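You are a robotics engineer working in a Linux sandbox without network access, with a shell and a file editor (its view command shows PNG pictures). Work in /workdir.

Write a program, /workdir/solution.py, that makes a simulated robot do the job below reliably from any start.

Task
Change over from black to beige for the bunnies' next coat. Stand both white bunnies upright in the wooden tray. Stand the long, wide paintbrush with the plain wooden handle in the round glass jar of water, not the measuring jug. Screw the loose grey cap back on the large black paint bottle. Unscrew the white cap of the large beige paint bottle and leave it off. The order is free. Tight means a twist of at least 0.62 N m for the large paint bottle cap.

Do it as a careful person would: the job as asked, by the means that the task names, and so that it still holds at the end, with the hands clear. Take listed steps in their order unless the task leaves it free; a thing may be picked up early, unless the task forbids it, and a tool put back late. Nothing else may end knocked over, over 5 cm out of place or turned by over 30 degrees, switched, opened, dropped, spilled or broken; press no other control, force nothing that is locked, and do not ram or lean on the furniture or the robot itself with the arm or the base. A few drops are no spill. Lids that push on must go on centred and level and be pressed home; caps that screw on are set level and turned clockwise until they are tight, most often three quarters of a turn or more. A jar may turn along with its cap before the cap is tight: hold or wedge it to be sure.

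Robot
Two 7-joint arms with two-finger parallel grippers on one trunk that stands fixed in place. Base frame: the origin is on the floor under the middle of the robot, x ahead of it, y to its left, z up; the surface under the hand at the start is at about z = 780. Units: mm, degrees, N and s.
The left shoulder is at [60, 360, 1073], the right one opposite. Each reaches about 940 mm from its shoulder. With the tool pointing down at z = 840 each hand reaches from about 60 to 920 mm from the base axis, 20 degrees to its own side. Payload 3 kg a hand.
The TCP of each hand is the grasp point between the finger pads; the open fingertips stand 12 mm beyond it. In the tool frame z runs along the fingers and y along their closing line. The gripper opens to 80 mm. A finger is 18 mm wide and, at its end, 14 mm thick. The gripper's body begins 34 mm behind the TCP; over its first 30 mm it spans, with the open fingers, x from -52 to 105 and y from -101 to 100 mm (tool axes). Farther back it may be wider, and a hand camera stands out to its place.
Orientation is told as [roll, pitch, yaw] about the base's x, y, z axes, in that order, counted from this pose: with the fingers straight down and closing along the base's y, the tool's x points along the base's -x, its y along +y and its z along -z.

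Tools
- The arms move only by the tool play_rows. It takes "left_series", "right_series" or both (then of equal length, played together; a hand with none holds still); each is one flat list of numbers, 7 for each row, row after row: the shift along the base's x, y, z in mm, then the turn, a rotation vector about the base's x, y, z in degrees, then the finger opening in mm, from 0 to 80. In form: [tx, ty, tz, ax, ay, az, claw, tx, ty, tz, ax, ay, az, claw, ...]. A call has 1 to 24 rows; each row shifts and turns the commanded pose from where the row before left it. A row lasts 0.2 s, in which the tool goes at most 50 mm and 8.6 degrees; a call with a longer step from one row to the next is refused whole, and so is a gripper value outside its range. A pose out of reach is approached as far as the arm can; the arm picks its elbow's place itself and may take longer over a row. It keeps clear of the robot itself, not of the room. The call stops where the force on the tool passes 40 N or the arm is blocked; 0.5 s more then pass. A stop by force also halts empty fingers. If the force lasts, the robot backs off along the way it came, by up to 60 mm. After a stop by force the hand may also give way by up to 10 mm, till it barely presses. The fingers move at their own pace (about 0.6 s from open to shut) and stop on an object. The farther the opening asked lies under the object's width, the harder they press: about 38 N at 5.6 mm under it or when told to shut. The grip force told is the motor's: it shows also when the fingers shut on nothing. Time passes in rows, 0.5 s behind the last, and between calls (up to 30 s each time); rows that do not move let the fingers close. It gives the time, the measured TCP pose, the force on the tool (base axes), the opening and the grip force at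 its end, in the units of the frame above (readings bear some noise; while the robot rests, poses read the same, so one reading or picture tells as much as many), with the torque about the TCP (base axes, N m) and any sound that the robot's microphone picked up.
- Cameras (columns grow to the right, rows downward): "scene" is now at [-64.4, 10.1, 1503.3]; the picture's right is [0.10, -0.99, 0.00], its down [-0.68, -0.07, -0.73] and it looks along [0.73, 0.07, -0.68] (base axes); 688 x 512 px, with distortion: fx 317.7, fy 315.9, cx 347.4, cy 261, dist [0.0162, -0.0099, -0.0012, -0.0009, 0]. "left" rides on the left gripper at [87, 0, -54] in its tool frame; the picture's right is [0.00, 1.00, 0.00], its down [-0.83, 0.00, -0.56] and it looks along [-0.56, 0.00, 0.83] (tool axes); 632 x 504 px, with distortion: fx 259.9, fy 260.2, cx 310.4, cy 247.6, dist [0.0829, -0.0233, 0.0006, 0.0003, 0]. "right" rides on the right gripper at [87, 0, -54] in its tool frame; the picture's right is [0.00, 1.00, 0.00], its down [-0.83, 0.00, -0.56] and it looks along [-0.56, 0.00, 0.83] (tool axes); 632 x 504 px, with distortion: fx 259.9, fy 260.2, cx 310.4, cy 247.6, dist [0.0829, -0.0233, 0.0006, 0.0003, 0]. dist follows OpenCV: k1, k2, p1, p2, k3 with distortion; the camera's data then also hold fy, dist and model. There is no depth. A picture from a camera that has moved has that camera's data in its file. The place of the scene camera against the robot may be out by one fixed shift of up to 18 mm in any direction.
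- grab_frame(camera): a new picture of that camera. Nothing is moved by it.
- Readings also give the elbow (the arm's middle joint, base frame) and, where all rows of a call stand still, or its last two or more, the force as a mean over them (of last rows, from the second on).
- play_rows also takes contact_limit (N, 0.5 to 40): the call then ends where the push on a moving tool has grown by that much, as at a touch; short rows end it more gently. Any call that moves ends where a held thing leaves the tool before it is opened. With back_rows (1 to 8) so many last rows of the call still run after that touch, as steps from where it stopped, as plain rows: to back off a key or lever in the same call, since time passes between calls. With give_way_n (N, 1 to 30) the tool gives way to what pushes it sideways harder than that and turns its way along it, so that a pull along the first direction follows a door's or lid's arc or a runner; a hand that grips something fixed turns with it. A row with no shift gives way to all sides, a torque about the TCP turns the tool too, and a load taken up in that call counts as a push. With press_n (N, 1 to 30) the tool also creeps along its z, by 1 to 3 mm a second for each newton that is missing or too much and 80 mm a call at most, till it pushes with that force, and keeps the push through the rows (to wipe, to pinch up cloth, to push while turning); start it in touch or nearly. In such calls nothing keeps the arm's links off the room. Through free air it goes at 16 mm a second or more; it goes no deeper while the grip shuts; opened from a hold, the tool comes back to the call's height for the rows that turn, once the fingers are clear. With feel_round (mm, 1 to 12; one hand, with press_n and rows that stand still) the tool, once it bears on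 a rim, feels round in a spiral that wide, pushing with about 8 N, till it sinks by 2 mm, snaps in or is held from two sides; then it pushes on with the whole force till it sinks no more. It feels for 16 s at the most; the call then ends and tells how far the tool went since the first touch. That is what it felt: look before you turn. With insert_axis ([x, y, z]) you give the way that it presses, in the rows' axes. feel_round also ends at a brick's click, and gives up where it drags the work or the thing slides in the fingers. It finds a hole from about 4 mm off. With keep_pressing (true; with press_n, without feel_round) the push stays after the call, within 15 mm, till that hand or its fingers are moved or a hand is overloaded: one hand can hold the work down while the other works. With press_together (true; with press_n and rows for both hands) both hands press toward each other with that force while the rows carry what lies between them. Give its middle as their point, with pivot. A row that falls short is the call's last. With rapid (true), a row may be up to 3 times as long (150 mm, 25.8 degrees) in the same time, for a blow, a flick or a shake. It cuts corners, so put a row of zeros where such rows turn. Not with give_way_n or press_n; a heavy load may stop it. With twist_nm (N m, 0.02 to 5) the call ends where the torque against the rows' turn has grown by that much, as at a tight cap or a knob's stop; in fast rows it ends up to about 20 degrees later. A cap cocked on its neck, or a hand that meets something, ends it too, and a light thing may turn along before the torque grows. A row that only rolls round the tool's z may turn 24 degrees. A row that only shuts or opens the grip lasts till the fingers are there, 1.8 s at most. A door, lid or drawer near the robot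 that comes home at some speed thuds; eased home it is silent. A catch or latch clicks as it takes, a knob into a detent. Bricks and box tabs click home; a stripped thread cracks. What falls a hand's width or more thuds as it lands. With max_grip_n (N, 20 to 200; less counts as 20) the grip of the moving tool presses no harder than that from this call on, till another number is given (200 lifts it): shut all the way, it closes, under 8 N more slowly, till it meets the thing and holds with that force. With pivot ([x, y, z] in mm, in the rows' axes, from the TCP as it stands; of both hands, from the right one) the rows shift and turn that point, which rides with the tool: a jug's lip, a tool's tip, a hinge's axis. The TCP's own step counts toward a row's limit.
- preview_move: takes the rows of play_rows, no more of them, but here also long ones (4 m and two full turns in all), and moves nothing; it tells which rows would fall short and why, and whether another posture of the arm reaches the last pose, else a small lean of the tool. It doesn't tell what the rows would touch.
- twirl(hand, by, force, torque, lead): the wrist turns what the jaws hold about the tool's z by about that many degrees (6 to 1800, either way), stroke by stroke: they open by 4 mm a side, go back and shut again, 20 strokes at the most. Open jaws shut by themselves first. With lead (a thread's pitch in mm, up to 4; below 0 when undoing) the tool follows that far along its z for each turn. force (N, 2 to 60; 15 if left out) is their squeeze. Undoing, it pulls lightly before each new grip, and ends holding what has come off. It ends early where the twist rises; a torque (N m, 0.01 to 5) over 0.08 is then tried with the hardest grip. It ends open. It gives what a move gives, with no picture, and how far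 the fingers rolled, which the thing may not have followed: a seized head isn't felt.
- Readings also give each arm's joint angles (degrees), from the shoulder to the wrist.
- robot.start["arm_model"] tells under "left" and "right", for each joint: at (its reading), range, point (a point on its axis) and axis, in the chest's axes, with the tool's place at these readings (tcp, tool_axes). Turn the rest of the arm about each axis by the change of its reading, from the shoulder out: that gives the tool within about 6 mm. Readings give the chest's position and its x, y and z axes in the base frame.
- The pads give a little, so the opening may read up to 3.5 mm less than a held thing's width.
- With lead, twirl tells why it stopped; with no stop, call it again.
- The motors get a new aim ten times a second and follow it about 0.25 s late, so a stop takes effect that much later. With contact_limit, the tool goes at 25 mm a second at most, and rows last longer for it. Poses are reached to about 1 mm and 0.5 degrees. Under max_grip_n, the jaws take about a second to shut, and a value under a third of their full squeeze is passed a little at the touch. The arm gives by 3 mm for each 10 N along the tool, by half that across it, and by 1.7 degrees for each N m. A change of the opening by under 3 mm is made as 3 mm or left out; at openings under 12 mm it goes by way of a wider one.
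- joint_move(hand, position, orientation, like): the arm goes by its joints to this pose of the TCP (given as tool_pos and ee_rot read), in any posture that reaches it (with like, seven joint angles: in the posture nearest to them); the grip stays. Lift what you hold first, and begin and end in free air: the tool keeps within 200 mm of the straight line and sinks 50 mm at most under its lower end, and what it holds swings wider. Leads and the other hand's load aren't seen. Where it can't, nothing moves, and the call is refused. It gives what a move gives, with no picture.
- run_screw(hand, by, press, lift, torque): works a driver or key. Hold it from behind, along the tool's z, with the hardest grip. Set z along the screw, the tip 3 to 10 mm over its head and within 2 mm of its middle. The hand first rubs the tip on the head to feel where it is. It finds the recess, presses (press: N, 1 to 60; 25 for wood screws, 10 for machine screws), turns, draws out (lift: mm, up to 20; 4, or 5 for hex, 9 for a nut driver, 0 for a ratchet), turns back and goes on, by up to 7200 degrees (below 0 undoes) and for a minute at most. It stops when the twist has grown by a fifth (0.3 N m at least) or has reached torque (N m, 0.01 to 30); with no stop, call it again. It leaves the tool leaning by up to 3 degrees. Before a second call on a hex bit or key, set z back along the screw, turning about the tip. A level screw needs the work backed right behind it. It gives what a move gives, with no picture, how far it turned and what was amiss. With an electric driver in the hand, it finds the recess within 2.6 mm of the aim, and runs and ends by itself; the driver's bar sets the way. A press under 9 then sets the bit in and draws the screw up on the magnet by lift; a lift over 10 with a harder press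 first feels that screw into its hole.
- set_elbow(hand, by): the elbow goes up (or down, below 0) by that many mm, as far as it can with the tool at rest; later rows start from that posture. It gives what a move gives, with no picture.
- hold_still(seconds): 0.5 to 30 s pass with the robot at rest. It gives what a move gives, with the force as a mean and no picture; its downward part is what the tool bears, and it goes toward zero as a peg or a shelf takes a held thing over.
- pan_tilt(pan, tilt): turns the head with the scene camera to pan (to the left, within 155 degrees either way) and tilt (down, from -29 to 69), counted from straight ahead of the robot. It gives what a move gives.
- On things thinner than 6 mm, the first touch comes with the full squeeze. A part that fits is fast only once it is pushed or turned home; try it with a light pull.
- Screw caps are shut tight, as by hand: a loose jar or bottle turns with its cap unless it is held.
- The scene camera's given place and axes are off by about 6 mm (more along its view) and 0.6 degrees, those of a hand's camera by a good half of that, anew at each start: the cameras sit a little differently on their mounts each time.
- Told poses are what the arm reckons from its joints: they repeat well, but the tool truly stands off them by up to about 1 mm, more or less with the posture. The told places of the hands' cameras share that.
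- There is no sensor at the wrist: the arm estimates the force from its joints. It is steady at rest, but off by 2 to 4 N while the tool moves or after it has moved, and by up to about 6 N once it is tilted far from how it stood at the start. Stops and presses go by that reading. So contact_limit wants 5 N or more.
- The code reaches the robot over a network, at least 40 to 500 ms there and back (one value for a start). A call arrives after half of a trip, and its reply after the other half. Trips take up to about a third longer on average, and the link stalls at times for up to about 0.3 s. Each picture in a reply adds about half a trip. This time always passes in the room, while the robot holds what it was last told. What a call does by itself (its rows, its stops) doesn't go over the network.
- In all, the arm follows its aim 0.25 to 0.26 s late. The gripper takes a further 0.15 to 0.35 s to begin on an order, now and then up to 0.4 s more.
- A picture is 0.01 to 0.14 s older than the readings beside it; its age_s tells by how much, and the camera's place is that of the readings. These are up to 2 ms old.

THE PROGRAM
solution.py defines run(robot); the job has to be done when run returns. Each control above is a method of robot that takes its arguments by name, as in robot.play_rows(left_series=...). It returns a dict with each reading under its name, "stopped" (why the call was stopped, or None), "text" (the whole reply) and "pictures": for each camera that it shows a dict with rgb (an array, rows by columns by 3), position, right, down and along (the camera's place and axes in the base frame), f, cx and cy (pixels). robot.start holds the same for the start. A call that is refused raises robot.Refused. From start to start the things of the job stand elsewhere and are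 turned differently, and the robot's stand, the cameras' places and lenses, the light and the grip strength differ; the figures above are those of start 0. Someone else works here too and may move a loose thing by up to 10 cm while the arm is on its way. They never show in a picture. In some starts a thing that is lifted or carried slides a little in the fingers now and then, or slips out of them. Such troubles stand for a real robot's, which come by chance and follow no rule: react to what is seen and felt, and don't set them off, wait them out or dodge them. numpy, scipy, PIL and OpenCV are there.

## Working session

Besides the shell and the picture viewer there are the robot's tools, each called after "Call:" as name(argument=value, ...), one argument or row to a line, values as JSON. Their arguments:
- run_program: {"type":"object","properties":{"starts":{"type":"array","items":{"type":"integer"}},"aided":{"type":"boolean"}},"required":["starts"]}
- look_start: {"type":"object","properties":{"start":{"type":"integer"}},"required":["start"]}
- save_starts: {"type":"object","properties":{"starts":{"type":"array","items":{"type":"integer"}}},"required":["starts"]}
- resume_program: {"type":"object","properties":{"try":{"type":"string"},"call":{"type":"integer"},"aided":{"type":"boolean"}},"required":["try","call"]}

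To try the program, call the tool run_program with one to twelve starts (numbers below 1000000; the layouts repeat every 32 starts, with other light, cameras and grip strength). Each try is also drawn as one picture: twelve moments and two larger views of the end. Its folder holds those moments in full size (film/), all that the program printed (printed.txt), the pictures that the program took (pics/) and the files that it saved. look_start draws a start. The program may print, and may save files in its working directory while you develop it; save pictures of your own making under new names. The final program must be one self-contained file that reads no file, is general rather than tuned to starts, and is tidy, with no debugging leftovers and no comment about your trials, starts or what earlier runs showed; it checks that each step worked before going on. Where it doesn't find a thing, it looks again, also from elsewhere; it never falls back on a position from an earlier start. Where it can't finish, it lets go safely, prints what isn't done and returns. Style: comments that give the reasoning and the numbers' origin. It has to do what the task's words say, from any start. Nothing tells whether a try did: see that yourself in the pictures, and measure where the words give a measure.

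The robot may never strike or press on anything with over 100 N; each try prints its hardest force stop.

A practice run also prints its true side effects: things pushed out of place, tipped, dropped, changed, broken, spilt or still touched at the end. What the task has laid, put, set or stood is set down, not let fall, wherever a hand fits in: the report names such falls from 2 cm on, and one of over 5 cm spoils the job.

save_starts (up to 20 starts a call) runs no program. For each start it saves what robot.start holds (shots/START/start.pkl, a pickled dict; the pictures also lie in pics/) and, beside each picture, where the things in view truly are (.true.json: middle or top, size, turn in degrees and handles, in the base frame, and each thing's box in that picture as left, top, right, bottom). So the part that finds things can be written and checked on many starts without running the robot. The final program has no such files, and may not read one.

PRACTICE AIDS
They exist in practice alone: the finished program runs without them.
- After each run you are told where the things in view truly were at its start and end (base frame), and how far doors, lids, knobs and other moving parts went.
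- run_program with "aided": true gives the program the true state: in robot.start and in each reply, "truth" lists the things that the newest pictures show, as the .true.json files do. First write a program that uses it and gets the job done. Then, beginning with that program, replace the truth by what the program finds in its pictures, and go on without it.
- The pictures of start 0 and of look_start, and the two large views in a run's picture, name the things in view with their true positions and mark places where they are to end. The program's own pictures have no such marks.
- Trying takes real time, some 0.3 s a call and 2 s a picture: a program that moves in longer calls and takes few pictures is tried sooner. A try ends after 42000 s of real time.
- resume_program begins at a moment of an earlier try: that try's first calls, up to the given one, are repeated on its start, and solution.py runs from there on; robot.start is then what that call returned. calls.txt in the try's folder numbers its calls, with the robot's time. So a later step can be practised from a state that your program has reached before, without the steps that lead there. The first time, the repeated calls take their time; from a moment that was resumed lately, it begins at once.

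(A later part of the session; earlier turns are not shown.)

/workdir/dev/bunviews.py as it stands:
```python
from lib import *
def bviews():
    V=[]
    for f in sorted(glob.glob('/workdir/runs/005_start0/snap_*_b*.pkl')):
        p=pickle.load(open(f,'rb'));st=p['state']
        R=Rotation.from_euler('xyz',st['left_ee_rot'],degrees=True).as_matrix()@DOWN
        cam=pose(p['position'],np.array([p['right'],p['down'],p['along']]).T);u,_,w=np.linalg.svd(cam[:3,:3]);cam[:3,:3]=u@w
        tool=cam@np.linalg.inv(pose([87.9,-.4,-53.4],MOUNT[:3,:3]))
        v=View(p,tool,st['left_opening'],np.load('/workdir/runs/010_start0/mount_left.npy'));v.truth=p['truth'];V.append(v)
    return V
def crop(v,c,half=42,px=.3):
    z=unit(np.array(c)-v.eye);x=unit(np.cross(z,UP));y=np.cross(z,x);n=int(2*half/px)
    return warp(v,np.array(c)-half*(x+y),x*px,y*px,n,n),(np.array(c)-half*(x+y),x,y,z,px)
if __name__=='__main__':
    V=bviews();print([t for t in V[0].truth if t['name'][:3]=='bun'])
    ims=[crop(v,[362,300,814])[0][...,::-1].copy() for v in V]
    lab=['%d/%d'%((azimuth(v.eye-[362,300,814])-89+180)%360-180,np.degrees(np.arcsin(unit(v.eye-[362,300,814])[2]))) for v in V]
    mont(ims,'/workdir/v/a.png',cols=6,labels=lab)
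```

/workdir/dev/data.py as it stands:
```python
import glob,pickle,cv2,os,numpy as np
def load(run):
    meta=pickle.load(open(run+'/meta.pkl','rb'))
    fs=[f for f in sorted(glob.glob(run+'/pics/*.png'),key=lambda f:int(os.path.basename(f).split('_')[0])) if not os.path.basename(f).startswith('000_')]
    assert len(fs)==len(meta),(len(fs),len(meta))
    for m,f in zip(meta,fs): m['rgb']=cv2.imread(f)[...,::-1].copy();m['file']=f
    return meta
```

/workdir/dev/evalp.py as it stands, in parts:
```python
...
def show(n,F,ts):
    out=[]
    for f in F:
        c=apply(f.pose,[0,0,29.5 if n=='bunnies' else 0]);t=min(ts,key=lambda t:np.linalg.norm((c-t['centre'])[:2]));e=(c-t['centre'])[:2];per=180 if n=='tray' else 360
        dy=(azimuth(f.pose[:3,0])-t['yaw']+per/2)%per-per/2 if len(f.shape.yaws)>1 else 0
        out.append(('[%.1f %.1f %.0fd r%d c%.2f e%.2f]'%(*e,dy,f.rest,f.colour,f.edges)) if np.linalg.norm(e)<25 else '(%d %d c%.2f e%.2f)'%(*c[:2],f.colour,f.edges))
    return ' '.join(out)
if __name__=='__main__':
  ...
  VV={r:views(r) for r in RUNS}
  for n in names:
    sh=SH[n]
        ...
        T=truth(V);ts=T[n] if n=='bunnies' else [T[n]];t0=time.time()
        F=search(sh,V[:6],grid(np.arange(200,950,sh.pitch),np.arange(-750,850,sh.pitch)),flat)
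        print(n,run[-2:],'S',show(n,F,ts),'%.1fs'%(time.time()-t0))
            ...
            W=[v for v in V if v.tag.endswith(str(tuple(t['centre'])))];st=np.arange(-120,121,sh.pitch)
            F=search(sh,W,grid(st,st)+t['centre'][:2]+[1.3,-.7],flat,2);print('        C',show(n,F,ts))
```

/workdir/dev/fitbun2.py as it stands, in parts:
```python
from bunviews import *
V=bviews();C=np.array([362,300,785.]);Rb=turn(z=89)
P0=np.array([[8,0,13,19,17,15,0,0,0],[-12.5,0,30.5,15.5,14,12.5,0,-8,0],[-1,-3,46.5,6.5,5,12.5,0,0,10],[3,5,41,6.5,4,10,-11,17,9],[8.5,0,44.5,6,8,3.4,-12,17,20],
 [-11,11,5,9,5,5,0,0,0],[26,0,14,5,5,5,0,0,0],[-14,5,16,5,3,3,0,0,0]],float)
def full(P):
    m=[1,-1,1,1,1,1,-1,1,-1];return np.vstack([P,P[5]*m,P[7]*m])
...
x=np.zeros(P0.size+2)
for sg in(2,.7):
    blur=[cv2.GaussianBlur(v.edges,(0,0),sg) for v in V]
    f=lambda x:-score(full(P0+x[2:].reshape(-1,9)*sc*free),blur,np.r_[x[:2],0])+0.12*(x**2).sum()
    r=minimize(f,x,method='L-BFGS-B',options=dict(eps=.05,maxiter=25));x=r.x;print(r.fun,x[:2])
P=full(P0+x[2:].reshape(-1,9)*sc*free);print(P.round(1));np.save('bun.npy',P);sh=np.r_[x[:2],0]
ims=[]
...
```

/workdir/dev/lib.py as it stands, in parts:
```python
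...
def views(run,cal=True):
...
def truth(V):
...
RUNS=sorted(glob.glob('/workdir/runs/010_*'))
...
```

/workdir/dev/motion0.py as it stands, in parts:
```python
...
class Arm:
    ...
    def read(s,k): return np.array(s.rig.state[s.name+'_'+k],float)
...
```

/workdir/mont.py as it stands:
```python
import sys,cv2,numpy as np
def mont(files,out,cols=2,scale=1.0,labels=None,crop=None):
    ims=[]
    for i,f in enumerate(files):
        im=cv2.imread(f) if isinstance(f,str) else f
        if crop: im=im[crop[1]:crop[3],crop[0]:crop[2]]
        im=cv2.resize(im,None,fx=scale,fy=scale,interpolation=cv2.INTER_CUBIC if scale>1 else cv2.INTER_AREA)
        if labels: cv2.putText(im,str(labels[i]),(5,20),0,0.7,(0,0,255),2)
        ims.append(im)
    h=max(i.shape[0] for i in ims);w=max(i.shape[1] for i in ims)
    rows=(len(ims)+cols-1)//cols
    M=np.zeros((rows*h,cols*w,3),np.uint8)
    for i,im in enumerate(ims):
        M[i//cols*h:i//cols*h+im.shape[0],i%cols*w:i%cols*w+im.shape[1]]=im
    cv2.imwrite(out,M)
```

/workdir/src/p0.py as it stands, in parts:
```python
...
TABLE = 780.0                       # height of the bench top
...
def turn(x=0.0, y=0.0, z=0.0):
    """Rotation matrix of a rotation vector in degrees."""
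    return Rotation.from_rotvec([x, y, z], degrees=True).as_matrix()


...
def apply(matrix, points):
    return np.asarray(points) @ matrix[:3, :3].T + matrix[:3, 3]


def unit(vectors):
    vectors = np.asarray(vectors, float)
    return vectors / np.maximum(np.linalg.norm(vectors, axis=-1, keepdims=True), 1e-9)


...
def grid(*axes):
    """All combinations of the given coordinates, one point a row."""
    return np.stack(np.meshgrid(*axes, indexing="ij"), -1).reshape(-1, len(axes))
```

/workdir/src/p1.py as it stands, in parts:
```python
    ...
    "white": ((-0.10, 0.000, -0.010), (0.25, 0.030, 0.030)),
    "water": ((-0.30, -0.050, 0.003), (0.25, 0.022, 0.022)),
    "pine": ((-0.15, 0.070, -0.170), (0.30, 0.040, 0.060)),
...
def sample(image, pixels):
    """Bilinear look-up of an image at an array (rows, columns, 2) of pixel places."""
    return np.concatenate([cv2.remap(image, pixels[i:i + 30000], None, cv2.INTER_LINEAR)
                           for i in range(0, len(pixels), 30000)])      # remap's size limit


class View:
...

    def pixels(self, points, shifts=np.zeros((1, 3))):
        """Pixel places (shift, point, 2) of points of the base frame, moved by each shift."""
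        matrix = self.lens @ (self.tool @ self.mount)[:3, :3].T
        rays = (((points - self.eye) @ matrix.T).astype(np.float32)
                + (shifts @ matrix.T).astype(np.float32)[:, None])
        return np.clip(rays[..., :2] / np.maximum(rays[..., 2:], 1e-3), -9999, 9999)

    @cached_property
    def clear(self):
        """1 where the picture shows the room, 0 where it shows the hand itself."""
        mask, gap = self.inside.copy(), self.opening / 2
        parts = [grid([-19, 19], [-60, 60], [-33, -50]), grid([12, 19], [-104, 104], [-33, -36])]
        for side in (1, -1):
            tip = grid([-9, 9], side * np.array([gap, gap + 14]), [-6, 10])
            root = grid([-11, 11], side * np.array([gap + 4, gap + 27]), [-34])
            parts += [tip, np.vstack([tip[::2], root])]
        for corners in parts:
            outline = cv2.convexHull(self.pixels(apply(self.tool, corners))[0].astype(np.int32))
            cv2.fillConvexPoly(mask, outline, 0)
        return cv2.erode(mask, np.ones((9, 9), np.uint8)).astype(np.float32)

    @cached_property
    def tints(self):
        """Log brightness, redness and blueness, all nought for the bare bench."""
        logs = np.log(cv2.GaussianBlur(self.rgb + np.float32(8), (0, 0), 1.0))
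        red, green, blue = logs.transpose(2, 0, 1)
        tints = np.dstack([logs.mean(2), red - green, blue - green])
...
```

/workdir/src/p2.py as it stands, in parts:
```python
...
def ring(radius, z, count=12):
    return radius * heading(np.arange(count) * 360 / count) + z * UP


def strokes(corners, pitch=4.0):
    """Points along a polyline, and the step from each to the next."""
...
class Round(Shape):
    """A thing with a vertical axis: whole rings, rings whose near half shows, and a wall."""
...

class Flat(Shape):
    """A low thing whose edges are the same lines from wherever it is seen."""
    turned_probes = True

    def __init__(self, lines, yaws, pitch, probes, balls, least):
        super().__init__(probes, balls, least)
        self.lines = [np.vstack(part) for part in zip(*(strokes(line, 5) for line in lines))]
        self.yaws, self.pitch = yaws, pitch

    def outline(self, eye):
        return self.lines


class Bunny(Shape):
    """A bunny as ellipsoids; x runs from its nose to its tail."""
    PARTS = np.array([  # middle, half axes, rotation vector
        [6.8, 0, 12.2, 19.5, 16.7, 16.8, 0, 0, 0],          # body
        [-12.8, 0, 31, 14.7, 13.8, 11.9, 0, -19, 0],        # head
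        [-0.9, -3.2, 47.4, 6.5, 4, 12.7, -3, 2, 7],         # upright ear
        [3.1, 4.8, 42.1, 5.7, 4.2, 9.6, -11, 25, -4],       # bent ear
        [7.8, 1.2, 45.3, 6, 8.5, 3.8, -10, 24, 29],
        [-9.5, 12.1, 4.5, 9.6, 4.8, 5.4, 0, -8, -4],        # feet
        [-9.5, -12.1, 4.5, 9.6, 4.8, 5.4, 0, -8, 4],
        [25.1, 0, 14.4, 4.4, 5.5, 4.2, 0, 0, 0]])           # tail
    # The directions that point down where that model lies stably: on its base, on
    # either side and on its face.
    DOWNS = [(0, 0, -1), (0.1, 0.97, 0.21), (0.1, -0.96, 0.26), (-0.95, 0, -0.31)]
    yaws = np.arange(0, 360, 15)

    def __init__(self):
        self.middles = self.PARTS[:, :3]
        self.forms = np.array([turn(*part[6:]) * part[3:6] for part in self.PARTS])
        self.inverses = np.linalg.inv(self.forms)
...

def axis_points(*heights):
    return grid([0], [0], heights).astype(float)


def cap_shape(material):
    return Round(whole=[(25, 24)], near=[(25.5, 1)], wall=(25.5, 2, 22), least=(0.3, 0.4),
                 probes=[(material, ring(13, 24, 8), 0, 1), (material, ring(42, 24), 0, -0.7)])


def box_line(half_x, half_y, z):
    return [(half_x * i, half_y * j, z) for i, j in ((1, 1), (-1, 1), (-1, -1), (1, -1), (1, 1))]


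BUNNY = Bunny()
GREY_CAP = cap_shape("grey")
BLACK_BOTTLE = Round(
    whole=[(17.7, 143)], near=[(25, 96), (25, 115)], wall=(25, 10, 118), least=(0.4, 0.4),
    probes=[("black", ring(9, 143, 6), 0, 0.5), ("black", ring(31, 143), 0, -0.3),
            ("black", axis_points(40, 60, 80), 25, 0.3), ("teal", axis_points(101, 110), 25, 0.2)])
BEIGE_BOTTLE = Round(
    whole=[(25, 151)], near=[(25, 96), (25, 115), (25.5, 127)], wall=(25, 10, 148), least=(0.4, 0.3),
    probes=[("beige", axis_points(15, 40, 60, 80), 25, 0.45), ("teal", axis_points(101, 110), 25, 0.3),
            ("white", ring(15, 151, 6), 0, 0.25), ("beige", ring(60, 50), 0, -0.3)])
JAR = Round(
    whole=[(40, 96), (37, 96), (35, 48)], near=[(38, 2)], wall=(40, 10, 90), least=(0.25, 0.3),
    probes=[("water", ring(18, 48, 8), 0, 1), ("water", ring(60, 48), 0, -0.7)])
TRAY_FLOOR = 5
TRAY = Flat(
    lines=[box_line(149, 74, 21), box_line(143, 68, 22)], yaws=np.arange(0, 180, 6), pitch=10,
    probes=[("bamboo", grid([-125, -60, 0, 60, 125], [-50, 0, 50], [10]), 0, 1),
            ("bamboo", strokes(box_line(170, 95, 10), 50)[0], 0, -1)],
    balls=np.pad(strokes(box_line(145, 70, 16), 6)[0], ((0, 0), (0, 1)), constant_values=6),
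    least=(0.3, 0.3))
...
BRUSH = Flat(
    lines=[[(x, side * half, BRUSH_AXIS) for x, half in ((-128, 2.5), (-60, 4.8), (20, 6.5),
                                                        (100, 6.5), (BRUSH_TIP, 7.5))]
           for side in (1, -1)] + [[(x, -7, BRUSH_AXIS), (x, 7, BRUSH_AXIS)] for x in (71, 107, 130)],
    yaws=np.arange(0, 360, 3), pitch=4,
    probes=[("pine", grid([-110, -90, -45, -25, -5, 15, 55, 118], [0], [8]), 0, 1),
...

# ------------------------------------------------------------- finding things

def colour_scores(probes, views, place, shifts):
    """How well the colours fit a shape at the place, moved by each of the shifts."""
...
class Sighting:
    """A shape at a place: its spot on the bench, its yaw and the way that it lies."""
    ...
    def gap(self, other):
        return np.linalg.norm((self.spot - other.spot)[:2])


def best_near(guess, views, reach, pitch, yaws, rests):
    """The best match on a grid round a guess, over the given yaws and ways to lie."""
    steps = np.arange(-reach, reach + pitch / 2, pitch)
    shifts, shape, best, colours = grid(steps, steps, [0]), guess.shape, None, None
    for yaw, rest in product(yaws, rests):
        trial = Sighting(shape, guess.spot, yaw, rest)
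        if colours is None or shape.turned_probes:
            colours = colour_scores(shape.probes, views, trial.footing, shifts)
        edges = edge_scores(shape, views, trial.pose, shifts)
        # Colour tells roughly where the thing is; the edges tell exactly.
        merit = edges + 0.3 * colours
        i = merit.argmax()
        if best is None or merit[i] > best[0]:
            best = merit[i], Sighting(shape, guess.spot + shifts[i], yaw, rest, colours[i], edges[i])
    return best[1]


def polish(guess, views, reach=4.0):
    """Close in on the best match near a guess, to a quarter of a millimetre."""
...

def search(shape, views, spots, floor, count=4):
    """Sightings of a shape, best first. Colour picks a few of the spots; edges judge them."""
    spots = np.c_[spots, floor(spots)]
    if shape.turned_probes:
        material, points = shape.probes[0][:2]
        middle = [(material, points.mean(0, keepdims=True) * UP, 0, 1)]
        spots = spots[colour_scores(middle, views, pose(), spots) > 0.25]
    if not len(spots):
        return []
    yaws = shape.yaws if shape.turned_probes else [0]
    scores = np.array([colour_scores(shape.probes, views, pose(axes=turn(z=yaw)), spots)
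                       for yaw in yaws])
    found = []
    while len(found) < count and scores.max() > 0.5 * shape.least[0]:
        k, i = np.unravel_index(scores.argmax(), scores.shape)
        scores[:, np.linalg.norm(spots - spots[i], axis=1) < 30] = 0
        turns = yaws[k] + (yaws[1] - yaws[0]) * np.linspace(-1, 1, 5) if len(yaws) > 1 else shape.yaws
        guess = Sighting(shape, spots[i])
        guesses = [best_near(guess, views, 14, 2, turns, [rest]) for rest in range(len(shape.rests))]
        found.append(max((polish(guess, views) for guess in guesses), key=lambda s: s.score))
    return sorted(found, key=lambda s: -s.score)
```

View /workdir/v/a.png

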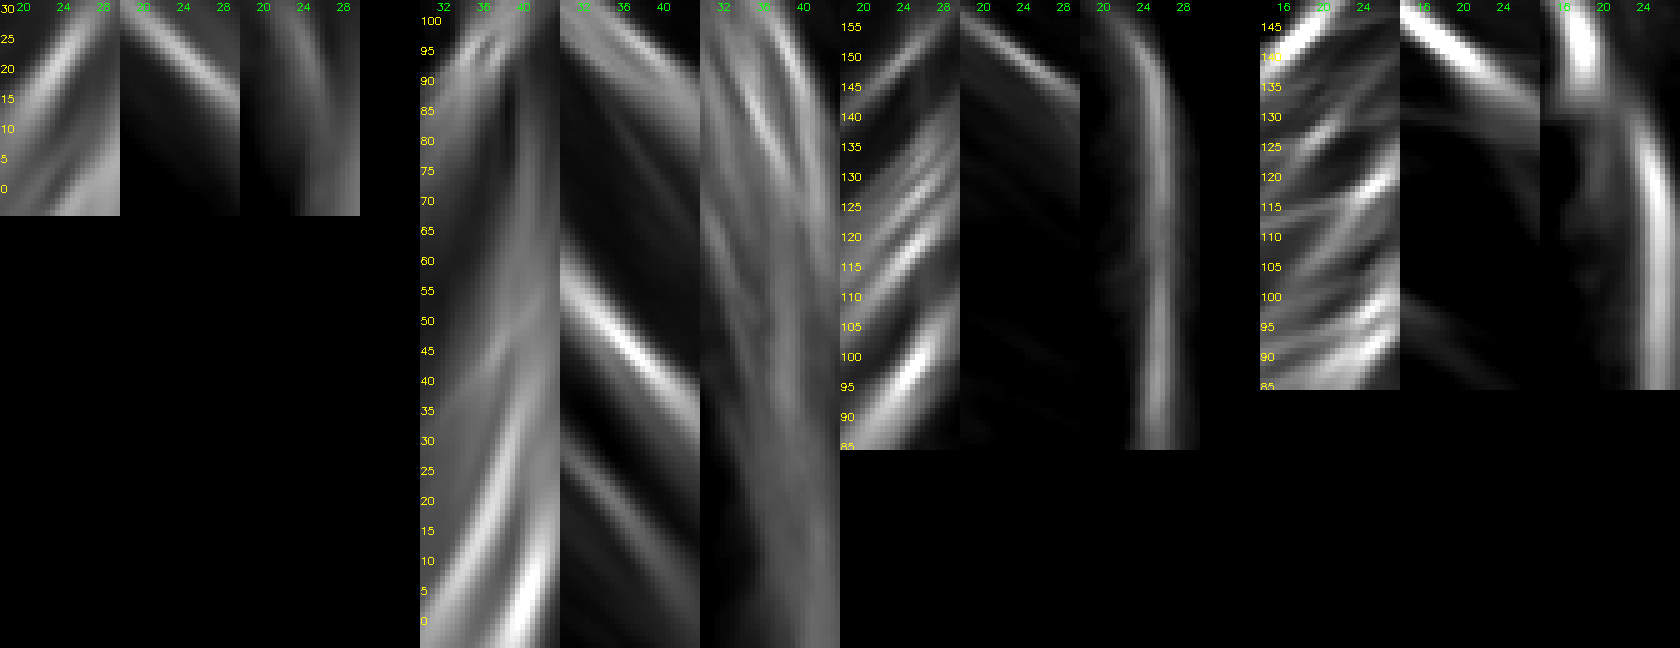

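```bash
cd /workdir/dev; python - <<'E'
s=open('fitbun2.py').read()
s=s.replace("Rb=turn(z=89)","Rb=turn(z=94)").replace("def full(P):","P0=np.load('bun.npy')[:8];P0[0]=[6.8,0,12.2,19.5,16.7,16.8,0,0,0];P0[6,4]=5.5;P0[2,4]=4\ndef full(P):").replace("for sg in(2,.7)","for sg in(.7,)").replace("np.save('bun.npy',P)","np.save('bun2.npy',P)").replace("0.12*(x**2)","0.25*(x**2)")
open('fitbun3.py','w').write(s)
s=open('/workdir/src/p2.py').read()
s=s.replace('whole=[(25, 24)], near=[(25.5, 1)], wall=(25.5, 2, 22)','whole=[(24.5, 22)], near=[(26.5, 0)], wall=(26, 2, 21)')
s=s.replace('whole=[(17.7, 143)], near=[(25, 96), (25, 115)], wall=(25, 10, 118)','whole=[(17.5, 143)], near=[(25.5, 99), (25.5, 119)], wall=(25.5, 10, 122)')
s=s.replace('whole=[(25, 151)], near=[(25, 96), (25, 115), (25.5, 127)], wall=(25, 10, 148), least=(0.4, 0.3)','whole=[(24, 150)], near=[(25.5, 99), (25.5, 119), (26, 128)], wall=(25.5, 10, 147),\n    least=(0.25, 0.5)')
s=s.replace('axis_points(101, 110)','axis_points(104, 114)')
s=s.replace('whole=[(40, 96), (37, 96), (35, 48)], near=[(38, 2)], wall=(40, 10, 90)','whole=[(38, 96), (34, 93), (37.5, 44)], near=[(40.5, 4)], wall=(40.5, 10, 80)').replace('ring(18, 48, 8)','ring(18, 44, 8)').replace('ring(60, 48)','ring(60, 44)')
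a=s.index('class Flat(Shape)');b=s.index('class Bunny')
s=s[:a]+'''class Tray(Shape):
    FLOOR = 5
    yaws, pitch, turned_probes = np.arange(0, 180, 6), 10, True

    def __init__(self):
        self.rim = self.frame(149, 74, 21, 6)
        super().__init__(
            [("bamboo", grid([-125, -60, 0, 60, 125], [-50, 0, 50], [10]), 0, 1),
             ("bamboo", self.frame(170, 95, 10, 50)[0], 0, -1)],
            [(*point, 6) for point in self.frame(145, 70, 16, 5)[0]], least=(0.35, 0.5))

    @staticmethod
    def frame(x, y, z, pitch):
        return strokes([(x, y, z), (-x, y, z), (-x, -y, z), (x, -y, z), (x, y, z)], pitch)

    def outline(self, eye):
        return self.rim


class Brush(Shape):
    """x runs towards the bristles: pale handle to 70, ferrule to 107, pale bristles."""
    TIP, AXIS = 130, 5.5
    yaws, pitch, turned_probes = np.arange(0, 360, 3), 4, True

    def __init__(self):
        self.line, self.steps = strokes([(-128, 0, 3), (self.TIP, 0, 7)], 5)
        self.radii = np.interp(self.line[:, 0], [-128, -60, 20, 100, 130], [2.5, 4.8, 6.5, 6.5, 7])
        super().__init__(
            [("pine", grid([-110, -90, -45, -25, -5, 15, 55], [0], [self.AXIS]), 0, 0.75),
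             ("pine", grid([114, 123], [0], [self.AXIS]), 0, 0.25),
             ("pine", grid([-145, 82, 97, 145], [0], [self.AXIS]), 0, -0.8),
             ("white", grid([-70, 0, 70], [-20, 20], [0]), 0, 0.4),
             ("pine", grid([-70, 0, 70], [-20, 20], [0]), 0, -0.7)],
            np.c_[self.line, self.radii], least=(0.6, 0.45))

    def outline(self, eye):
        aside = unit(np.cross(self.steps, eye - self.line)) * self.radii[:, None]
        lines = [(self.line + aside, self.steps), (self.line - aside, self.steps)]
        lines += [strokes([(x, -7, 8), (x, 7, 8)], 3) for x in (71, 107, self.TIP)]
        return [np.vstack(part) for part in zip(*lines)]


'''+s[b:]
a=s.index('def box_line');b=s.index('BUNNY = Bunny()');s=s[:a]+s[b:]
a=s.index('TRAY_FLOOR = 5');b=s.index('\n\n# ------------------------------------------------------------- finding');s=s[:a]+s[b:]
s=s.replace('BUNNY = Bunny()','BUNNY, TRAY, BRUSH = Bunny(), Tray(), Brush()')
s=s.replace('merit = edges + 0.3 * colours','merit = edges + colours * (1 if shape.turned_probes else 0.3)')
s=s.replace('''        found.append(max((polish(guess, views) for guess in guesses), key=lambda s: s.score))
''','''        best = max((polish(guess, views) for guess in guesses), key=lambda s: s.score)
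        scores[:, np.linalg.norm(spots - best.spot, axis=1) < 30] = 0
        if all(best.gap(other) > 30 or best.score > other.score for other in found):
            found = [other for other in found if best.gap(other) > 30] + [best]
''').replace('''    while len(found) < count and scores.max() > 0.5 * shape.least[0]:
        k, i = np.unravel_index(scores.argmax(), scores.shape)
''','''    for _ in range(count):
        k, i = np.unravel_index(scores.argmax(), scores.shape)
        if scores[k, i] < 0.6 * shape.least[0]:
            break
''').replace('count=4):','count=8):')
s=s.replace('("beige", axis_points(15, 40, 60, 80), 25, 0.45), ("teal", axis_points(104, 114), 25, 0.3),\n            ("white", ring(15, 151, 6), 0, 0.25), ("beige", ring(60, 50), 0, -0.3)','("beige", axis_points(15, 40, 60, 80), 25, 0.4), ("teal", axis_points(104, 114), 25, 0.4),\n            ("white", ring(15, 151, 6), 0, 0.2), ("beige", ring(50, 50), 0, -0.5)')
open('/workdir/src/p2.py','w').write(s)
s=open('evalp.py').read().replace('flat,2)','flat,5)').replace("return ' '.join(out)","return ' '.join(out[:4 if n=='bunnies' else 2])")
open('evalp.py','w').write(s)
E
python fitbun3.py > fit3.txt & python evalp.py beige,cap,jar,brush; wait; cat fit3.txt
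```

```text
beige t0 S [-0.8 0.0 0d r0 c0.58 e1.24] (824 467 c0.42 e0.18) 1.2s
        C [-0.2 0.1 0d r0 c0.63 e1.05] (388 -63 c0.11 e0.15)
beige t1 S [-0.5 -0.2 0d r0 c0.50 e1.07] (401 147 c0.35 e0.15) 1.3s
        C [0.3 -0.7 0d r0 c0.29 e1.09] (378 130 c0.29 e0.19)
beige 13 S [0.0 -0.2 0d r0 c0.37 e0.88] (348 589 c0.47 e-0.00) 1.2s
        C [0.3 0.0 0d r0 c0.33 e1.12] (419 132 c0.19 e0.05)
beige t2 S [1.0 1.5 0d r0 c0.39 e1.17] (826 491 c0.46 e0.25) 1.2s
        C [0.6 0.6 0d r0 c0.40 e1.13] (488 302 c0.15 e0.11)
beige t5 S [0.0 0.2 0d r0 c0.53 e1.33] (290 558 c0.38 e0.20) 1.3s
        C [0.1 -0.4 0d r0 c0.47 e0.94] (203 95 c0.22 e0.09)
beige t7 S [-0.2 -0.5 0d r0 c0.54 e0.94] (630 51 c0.23 e0.46) 1.2s
        C [-0.5 -0.2 0d r0 c0.34 e0.96] (626 51 c0.29 e0.87)
cap t0 S [-0.5 0.5 0d r0 c0.92 e0.87] (564 -573 c0.09 e0.28) 0.6s
        C [0.3 0.1 0d r0 c0.91 e0.87]
cap t1 S [-1.5 -0.5 0d r0 c0.89 e0.94] (611 -626 c0.17 e0.21) 0.6s
        C [-0.4 0.1 0d r0 c0.94 e0.84]
cap 13 S [0.5 -1.5 0d r0 c0.84 e0.98] (560 -662 c0.12 e0.25) 0.6s
        C [1.1 -0.4 0d r0 c0.90 e0.81]
cap t2 S [1.2 -0.5 0d r0 c0.65 e0.98] (441 -344 c0.12 e0.39) 0.6s
        C [0.3 -0.7 0d r0 c0.86 e0.83]
cap t5 S [0.2 -0.5 0d r0 c0.92 e1.04] (513 -661 c0.14 e0.25) 0.7s
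        C [0.3 -0.4 0d r0 c0.93 e0.75]
cap t7 S [-0.5 -0.8 0d r0 c0.80 e0.84] (324 -155 c0.19 e0.44) 0.6s
        C [1.1 0.5 0d r0 c0.93 e0.74]
jar t0 S [-0.5 0.5 0d r0 c0.59 e1.06] (752 -518 c0.12 e0.17) 0.7s
        C [0.3 0.3 0d r0 c0.58 e1.15]
jar t1 S [-1.5 0.0 0d r0 c0.65 e1.04] (843 373 c0.18 e0.12) 0.8s
        C [-0.7 0.1 0d r0 c0.64 e0.95]
jar 13 S [-0.5 -1.0 0d r0 c0.47 e0.99] (880 -500 c0.09 e0.21) 0.7s
        C [0.3 -0.2 0d r0 c0.57 e1.04]
jar t2 S [-1.0 -1.5 0d r0 c0.46 e0.92] (947 -563 c0.36 e0.09) 0.8s
        C [-0.2 -0.7 0d r0 c0.44 e0.97]
jar t5 S [0.5 -1.2 0d r0 c0.69 e1.04] (937 -610 c0.14 e0.25) 0.8s
        C [0.3 -0.2 0d r0 c0.57 e0.84]
jar t7 S [-0.2 -1.0 0d r0 c0.69 e0.95] (926 -531 c0.12 e0.30) 0.8s
        C [0.8 0.3 0d r0 c0.54 e0.96] (445 -62 c0.17 e0.16)
brush t0 S (218 255 c0.99 e1.01) [-2.0 1.0 -1d r0 c1.16 e0.74] 2.8s
        C [0.3 0.8 0d r0 c1.20 e0.84] (528 -354 c1.07 e0.59)
brush t1 S [-3.8 -1.2 -1d r0 c1.12 e0.71] (574 -405 c0.96 e0.59) 7.4s
        C [-2.5 -0.2 1d r0 c1.26 e0.72] (574 -419 c1.07 e0.57)
brush 13 S [-1.5 -2.0 -1d r0 c1.08 e0.69] (574 -320 c0.96 e0.54) 7.0s
        C [0.3 -0.2 0d r0 c1.18 e0.78] (578 -306 c1.05 e0.55)
brush t2 S [-2.5 0.0 -0d r0 c1.04 e0.74] (219 259 c0.83 e0.95) 3.0s
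        C [-0.2 -0.4 0d r0 c1.17 e0.81] (527 -213 c1.01 e0.62)
brush t5 S (217 212 c0.96 e0.89) (218 326 c1.11 e0.73) 2.4s
        C [3.0 0.6 -2d r0 c1.20 e0.71] (528 -309 c1.05 e0.56)
brush t7 S [-1.0 1.5 -1d r0 c1.05 e0.72] (576 -215 c0.90 e0.57) 7.6s
        C [1.3 0.8 0d r0 c1.21 e0.83] (576 -213 c1.04 e0.61)
-155.95127883345867 [-0.24 -0.27]
[[  5.6   0.   11.   20.8  17.5  17.3   0.  -10.    0. ]
 [-12.7   0.   31.3  14.9  13.6  11.6   0.  -20.3   0. ]
 [ -1.1  -3.5  47.3   6.4   3.7  12.7  -2.8   0.8   4. ]
 [  3.2   4.1  41.8   6.    3.9  10.  -10.2  30.9 -15.2]
 [  7.6   0.3  45.2   5.9   8.9   3.8 -10.7  27.6  25.6]
 [ -9.4  12.2   4.9  10.1   4.8   5.6   0.1  -8.2  -4.7]
 [ 24.4   0.   14.8   4.9   5.6   4.8   0.    0.    0. ]
 [-13.5   3.   16.6   4.8   3.1   2.9  -0.1   3.2   4.9]
 [ -9.4 -12.2   4.9  10.1   4.8   5.6  -0.1  -8.2   4.7]
 [-13.5  -3.   16.6   4.8   3.1   2.9   0.1   3.2  -4.9]]
```

```bash
cd /workdir; python - <<'E'
s=open('src/p2.py').read()
a=s.index('        [6.8, 0, 12.2');b=s.index('    # The directions that point down')
s=s[:a]+'''        [5.8, 0, 11.2, 20.4, 17.3, 17.2, 0, -10, 0],        # body
        [-12.7, 0, 31.3, 14.9, 13.6, 11.6, 0, -20, 0],      # head
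        [-1.1, -3.5, 47.3, 6.4, 3.7, 12.7, -3, 1, 4],       # upright ear
        [3.2, 4.1, 41.8, 6, 3.9, 10, -10, 31, -15],         # bent ear
        [7.6, 0.3, 45.2, 5.9, 8.9, 3.8, -11, 28, 26],
        [-9.4, 12.2, 4.9, 10.1, 4.8, 5.6, 0, -8, -5],       # feet
        [-9.4, -12.2, 4.9, 10.1, 4.8, 5.6, 0, -8, 5],
        [24.4, 0, 14.8, 4.9, 5.6, 4.8, 0, 0, 0]])           # tail
'''+s[b:]
a=s.index('def axis_points');b=s.index('\n\n# ------------------------------------------------------------- finding')
s=s[:a]+'''def cap_shape(material):
    around = ("shade", ring(27, 0), 0, 1) if material == "white" else (material, ring(42, 24), 0, -0.7)
    return Round(whole=[(24.5, 22)], near=[(26.5, 0)], wall=(26, 2, 21), least=(0.4, 0.55),
                 probes=[(material, ring(13, 24, 8), 0, 1), around])


def bottle_shape(paint, cap=None):
    """A large bottle: the paint's colour on the label, a teal band above it, a mouth or a cap."""
    other = "beige" if paint == "black" else "black"
    label = grid([0], [0], [40, 60, 80])
    probes = [(paint, label, 25, 0.4), (other, label, 25, -0.4), (paint, ring(50, 50), 0, -0.5),
              ("teal", grid([0], [0], [104, 114]), 25, 0.4),
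              (cap or paint, ring(9, 150 if cap else 143, 6), 0, 0.4)]
    return Round(whole=[(24, 150)] if cap else [(17.5, 143)], near=[(25.5, 99), (25.5, 119)],
                 wall=(25.5, 10, 147 if cap else 122), probes=probes, least=(0.35, 0.6))


BUNNY, TRAY, BRUSH = Bunny(), Tray(), Brush()
GREY_CAP, WHITE_CAP = cap_shape("grey"), cap_shape("white")
BLACK_OPEN, BLACK_CAPPED = bottle_shape("black"), bottle_shape("black", "grey")
BEIGE_OPEN, BEIGE_CAPPED = bottle_shape("beige"), bottle_shape("beige", "white")
# The jar shows both sides of its lip, the water's edge and its foot.
JAR = Round(whole=[(38, 96), (34, 93), (37.5, 44)], near=[(40.5, 4)], wall=(40.5, 10, 80),
            probes=[("water", ring(18, 44, 8), 0, 1), ("water", ring(60, 44), 0, -0.7)],
            least=(0.25, 0.55))
'''+s[b:]
s=s.replace("np.linspace(-1, 1, 5) if","np.linspace(-2, 2, 13) if")
s+='''# ------------------------------------------------------------------ the bench

CELL, CORNER, CELLS = 3.0, np.array([100.0, -900.0]), (300, 630)    # the map's grid
CLUTTER_HEIGHT = 42     # that of the cups and the wheel, which stand nearest to the work


def cell_of(points):
    """Map indices of points, as a pair of arrays."""
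    index = np.round((np.asarray(points)[..., :2] - CORNER) / CELL).astype(int)
    return tuple(np.moveaxis(np.clip(index, 0, np.subtract(CELLS, 1)), -1, 0))


def disc(radius):
    return cv2.getStructuringElement(cv2.MORPH_ELLIPSE, (2 * round(radius / CELL) + 1,) * 2)


def height_map(things):
    """Heights above the bench of the given sightings."""
    heights = np.zeros(CELLS, np.float32)
    balls = [(*apply(thing.pose, ball[:3]), ball[3]) for thing in things for ball in thing.shape.balls]
    for x, y, z, radius in sorted(balls, key=lambda ball: ball[2] + ball[3]):
        row, column = np.round(([x, y] - CORNER) / CELL * 16).astype(int).tolist()
        cv2.circle(heights, (column, row), round(radius / CELL * 16), z + radius - TABLE, -1, shift=4)
    return heights


class Bench:
    """Where the bench top is and where it is bare, from views that look down on it."""

    def __init__(self, views):
        points = np.c_[CORNER + CELL * grid(*map(range, CELLS)), np.full(np.prod(CELLS), TABLE)]
        # One view of bare bench settles it: in the others something tall may be in the way.
        self.bare = np.max([sample(view.bare, view.pixels(points).reshape(*CELLS, 2))
                            for view in views], 0)
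        closed = cv2.morphologyEx(cv2.erode(self.bare, disc(6)), cv2.MORPH_DILATE, disc(6))
        _, labels, stats, _ = cv2.connectedComponentsWithStats(closed)
        largest = np.uint8(labels == 1 + stats[1:, cv2.CC_STAT_AREA].argmax())
        top = cv2.fillConvexPoly(0 * largest, cv2.convexHull(cv2.findNonZero(largest)), 1)
        self.inset = cv2.distanceTransform(top, cv2.DIST_L2, 5) * CELL      # from the edge
        self.clutter = np.zeros(CELLS, np.float32)

    def spots(self, pitch, around=None, reach=125):
        """Grid points on the bench, all of them or those near a place."""
        if around is None:
            spots = CORNER + grid(*(np.arange(0, CELL * n, pitch) for n in CELLS))
        else:
            steps = np.arange(-reach, reach + 1, pitch)
            spots = around[:2] + grid(steps, steps)
        return spots[self.inset[cell_of(spots)] > 12]

    def note_clutter(self, known):
        """Take what is neither bare, a known thing, nor a mere line for other things' places."""
        explained = cv2.dilate(np.uint8(height_map(known) > 0), disc(24))
        for thing in known:
            if thing.shape is TRAY:
                cv2.fillConvexPoly(explained, np.array(cell_of(apply(thing.pose, TRAY.rim[0]))[::-1]).T, 1)
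        rest = np.uint8((self.bare == 0) & (self.inset > 0) & (explained == 0))
        self.clutter = np.float32(CLUTTER_HEIGHT) * cv2.dilate(cv2.erode(rest, disc(15)), disc(12))


'''
open('src/p2.py','w').write(s)
s=open('src/p1.py').read()
s=s.replace('''    "water":''','''    "shade": ((-0.50, 0.000, -0.010), (0.20, 0.030, 0.030)),
    "water":''')
s=s.replace('''    @cached_property
    def edges(self):''','''    @cached_property
    def bare(self):
        """1 in the wide, smooth, bench-coloured parts of the picture."""
        light, red, blue = cv2.GaussianBlur(self.tints, (0, 0), 1.2).transpose(2, 0, 1)
        slope = np.hypot(cv2.Sobel(light, -1, 1, 0), cv2.Sobel(light, -1, 0, 1)) / 8
        plain = (light > -0.7) & (np.hypot(red, blue) < 0.035) & (slope < 0.018) & (self.clear > 0)
        _, labels, stats, _ = cv2.connectedComponentsWithStats(np.uint8(plain), connectivity=4)
        # The white top of the banding wheel is the largest smooth patch that is not bench.
        return np.uint8(plain & (stats[labels, cv2.CC_STAT_AREA] > 15000))

    @cached_property
    def edges(self):''')
open('src/p1.py','w').write(s)
s=open('dev/evalp.py').read().replace('BLACK_BOTTLE','BLACK_OPEN').replace('BEIGE_BOTTLE','BEIGE_CAPPED')
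s=s.replace("grid(np.arange(200,950,sh.pitch),np.arange(-750,850,sh.pitch))","BB[run].spots(sh.pitch)").replace("  for n in names:","  BB={r:Bench(V[:6]) for r,V in VV.items()}\n  for n in names:").replace("grid(st,st)+t['centre'][:2]+[1.3,-.7]","BB[run].spots(sh.pitch,np.add(t['centre'][:2],[1.3,-.7]))")
open('dev/evalp.py','w').write(s)
E
cd dev; cat > t.py <<'E'
from lib import *
ims=[]
for run in RUNS:
    V=views(run);T=truth(V);b=Bench(V[:6])
    S=lambda sh,t:Sighting(sh,[*t['centre'][:2],780],t['yaw'])
    K=[S(BLACK_OPEN,T['black']),S(BEIGE_CAPPED,T['beige']),S(GREY_CAP,T['cap']),S(JAR,T['jar']),S(TRAY,T['tray']),S(BRUSH,T['brush'])]+[S(BUNNY,t) for t in T['bunnies']]
    b.note_clutter(K);H=height_map(K)
    im=np.dstack([b.bare*150+(b.inset>0)*60,b.bare*100+(H>0)*100+(b.inset>0)*50,b.bare*100+(b.clutter>0)*150]).astype(np.uint8)
    ims.append(im[::-1,::-1].copy())
mont(ims,'/workdir/v/a.png',cols=2,scale=1.2)
E
python t.py & python evalp.py black,beige,brush,bunnies; wait
```

```text
black t0 S [0.0 0.2 0d r0 c0.83 e1.37] (530 644 c0.20 e0.46) 0.8s
        C [0.5 0.0 0d r0 c0.87 e1.64]
black t1 S [-0.5 0.0 0d r0 c0.74 e1.16] (776 -551 c0.15 e0.43) 0.9s
        C [0.0 0.6 0d r0 c0.87 e1.66]
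black 13 S [0.8 -0.8 0d r0 c0.92 e1.55] (575 687 c0.20 e0.44) 0.9s
        C [0.5 -0.2 0d r0 c0.90 e1.56]
black t2 S [1.8 0.2 0d r0 c0.81 e1.37] (869 550 c0.29 e0.15) 0.8s
        C [1.5 1.0 0d r0 c0.93 e1.71]
black t5 S [0.2 0.0 0d r0 c0.90 e1.47] (876 499 c0.36 e0.22) 0.9s
        C [0.3 -0.5 0d r0 c0.81 e1.57]
black t7 S [0.2 -0.5 0d r0 c0.71 e1.35] (925 591 c0.31 e0.25) 0.7s
        C [0.0 -0.2 0d r0 c0.76 e1.67]
beige t0 S [-0.8 0.2 0d r0 c0.80 e1.26] (824 467 c0.65 e0.17) 0.7s
        C [-0.2 0.1 0d r0 c0.86 e1.07] (385 -66 c0.22 e0.20)
beige t1 S [-0.5 -0.2 0d r0 c0.73 e1.06] (384 121 c0.55 e0.16) 0.7s
        C [0.3 -0.4 0d r0 c0.46 e1.11] (390 159 c0.50 e0.14)
beige 13 S [0.0 -0.2 0d r0 c0.58 e0.83] (830 -411 c0.27 e0.44) 0.7s
        C [0.3 0.1 0d r0 c0.53 e1.11] (460 193 c0.37 e0.11)
beige t2 S [1.0 1.5 0d r0 c0.64 e1.19] (836 499 c0.61 e0.23) 0.7s
        C [0.6 0.6 0d r0 c0.60 e1.13] (356 275 c0.38 e0.08)
beige t5 S [0.0 0.2 0d r0 c0.76 e1.33] (290 558 c0.57 e0.16) 0.7s
        C [0.1 -0.4 0d r0 c0.70 e0.93] (291 38 c0.36 e0.12)
beige t7 S [-0.2 -0.5 0d r0 c0.75 e0.97] (442 194 c0.46 e0.17) 0.7s
        C [-0.5 -0.2 0d r0 c0.53 e0.95] (490 41 c0.28 e0.18)
brush t0 S [-2.0 1.0 -1d r0 c1.16 e0.74] (525 -359 c1.01 e0.58) 1.8s
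        C [0.3 0.8 0d r0 c1.20 e0.84] (526 -369 c1.06 e0.60)
brush t1 S [-3.8 -1.2 -1d r0 c1.12 e0.71] (574 -405 c0.96 e0.59) 1.7s
        C [0.0 5.6 0d r0 c1.20 e0.77] (577 -408 c1.06 e0.57)
brush 13 S [-1.5 -2.0 -1d r0 c1.08 e0.69] (574 -320 c0.96 e0.54) 1.8s
        C [0.3 -0.2 0d r0 c1.18 e0.78] (578 -306 c1.05 e0.55)
brush t2 S [-2.5 0.0 -0d r0 c1.04 e0.74] (524 -217 c0.90 e0.58) 1.9s
        C [-0.2 -0.4 0d r0 c1.17 e0.81] (527 -213 c1.01 e0.62)
brush t5 S [-1.8 0.0 -1d r0 c1.10 e0.69] (525 -309 c0.99 e0.52) 1.9s
        C [0.0 -0.2 0d r0 c1.16 e0.80] (528 -309 c1.05 e0.56)
brush t7 S [-1.0 1.5 -1d r0 c1.05 e0.72] (576 -211 c0.91 e0.57) 2.0s
        C [1.3 0.8 0d r0 c1.21 e0.83] (576 -213 c1.04 e0.61)
bunnies t0 S [-0.8 -0.5 2d r0 c0.74 e0.50] [-0.8 -1.0 5d r0 c0.66 e0.50] (812 -368 c0.50 e0.42) (730 -361 c0.20 e0.36) 3.7s
        C [-0.7 -0.4 6d r0 c0.62 e0.66] [-1.0 -1.0 0d r0 c0.52 e0.53] (456 196 c0.25 e0.17)
        C [-0.2 -0.4 5d r0 c0.72 e0.85] [-0.2 -0.7 8d r0 c0.61 e0.63]
bunnies t1 S [2.2 0.0 4d r0 c0.67 e0.42] [-1.0 -1.0 5d r0 c0.62 e0.44] (884 -420 c0.63 e0.26) (548 881 c0.32 e0.27) 3.9s
        C [1.0 0.1 7d r0 c0.69 e0.54] [0.5 0.5 3d r0 c0.67 e0.45]
        C [1.0 -0.9 5d r0 c0.66 e0.62] [-0.2 -0.5 3d r0 c0.70 e0.55]
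bunnies 13 S [-6.2 1.2 11d r0 c0.66 e0.31] [2.0 -1.2 7d r0 c0.53 e0.38] (854 -309 c0.57 e0.31) (470 985 c0.40 e0.30) 3.8s
        C [0.8 0.3 2d r0 c0.71 e0.66] [0.3 0.1 6d r0 c0.75 e0.59]
        C [0.3 -0.2 8d r0 c0.60 e0.59] [1.5 -0.4 7d r0 c0.53 e0.51] (462 23 c0.11 e0.20) (526 116 c0.02 e0.25)
bunnies t2 S [3.0 -0.2 -2d r0 c0.61 e0.50] [2.8 0.8 8d r0 c0.48 e0.48] (900 662 c0.05 e0.53) (656 -433 c0.32 e0.22) 3.4s
        C [1.5 0.8 6d r0 c0.63 e0.66] [0.8 0.8 6d r0 c0.57 e0.61] (487 238 c0.17 e0.18)
        C [1.5 1.3 5d r0 c0.68 e0.67] [1.0 1.3 6d r0 c0.67 e0.63]
bunnies t5 S [0.5 0.2 6d r0 c0.69 e0.53] [1.0 -0.3 -1d r2 c0.60 e0.55] (877 -341 c0.48 e0.42) (818 -316 c0.32 e0.44) 3.6s
        C [-0.2 1.1 6d r0 c0.62 e0.55] [-10.0 2.0 83d r2 c0.51 e0.33] (430 384 c0.30 e0.32) (374 269 c0.16 e0.30)
        C [0.3 0.7 1d r2 c0.78 e0.74]
bunnies t7 S [-0.5 -0.5 7d r0 c0.63 e0.43] [-0.7 1.2 -29d r2 c0.63 e0.25] (916 461 c0.41 e0.33) (853 -206 c0.34 e0.27) 3.7s
        C [0.0 0.3 3d r0 c0.55 e0.46] [0.2 8.7 -50d r2 c0.62 e0.27] (526 408 c0.24 e0.23) (528 378 c0.20 e0.16)
        C [0.5 0.6 6d r0 c0.74 e0.78] [-0.7 -0.4 5d r0 c0.57 e0.56]
```

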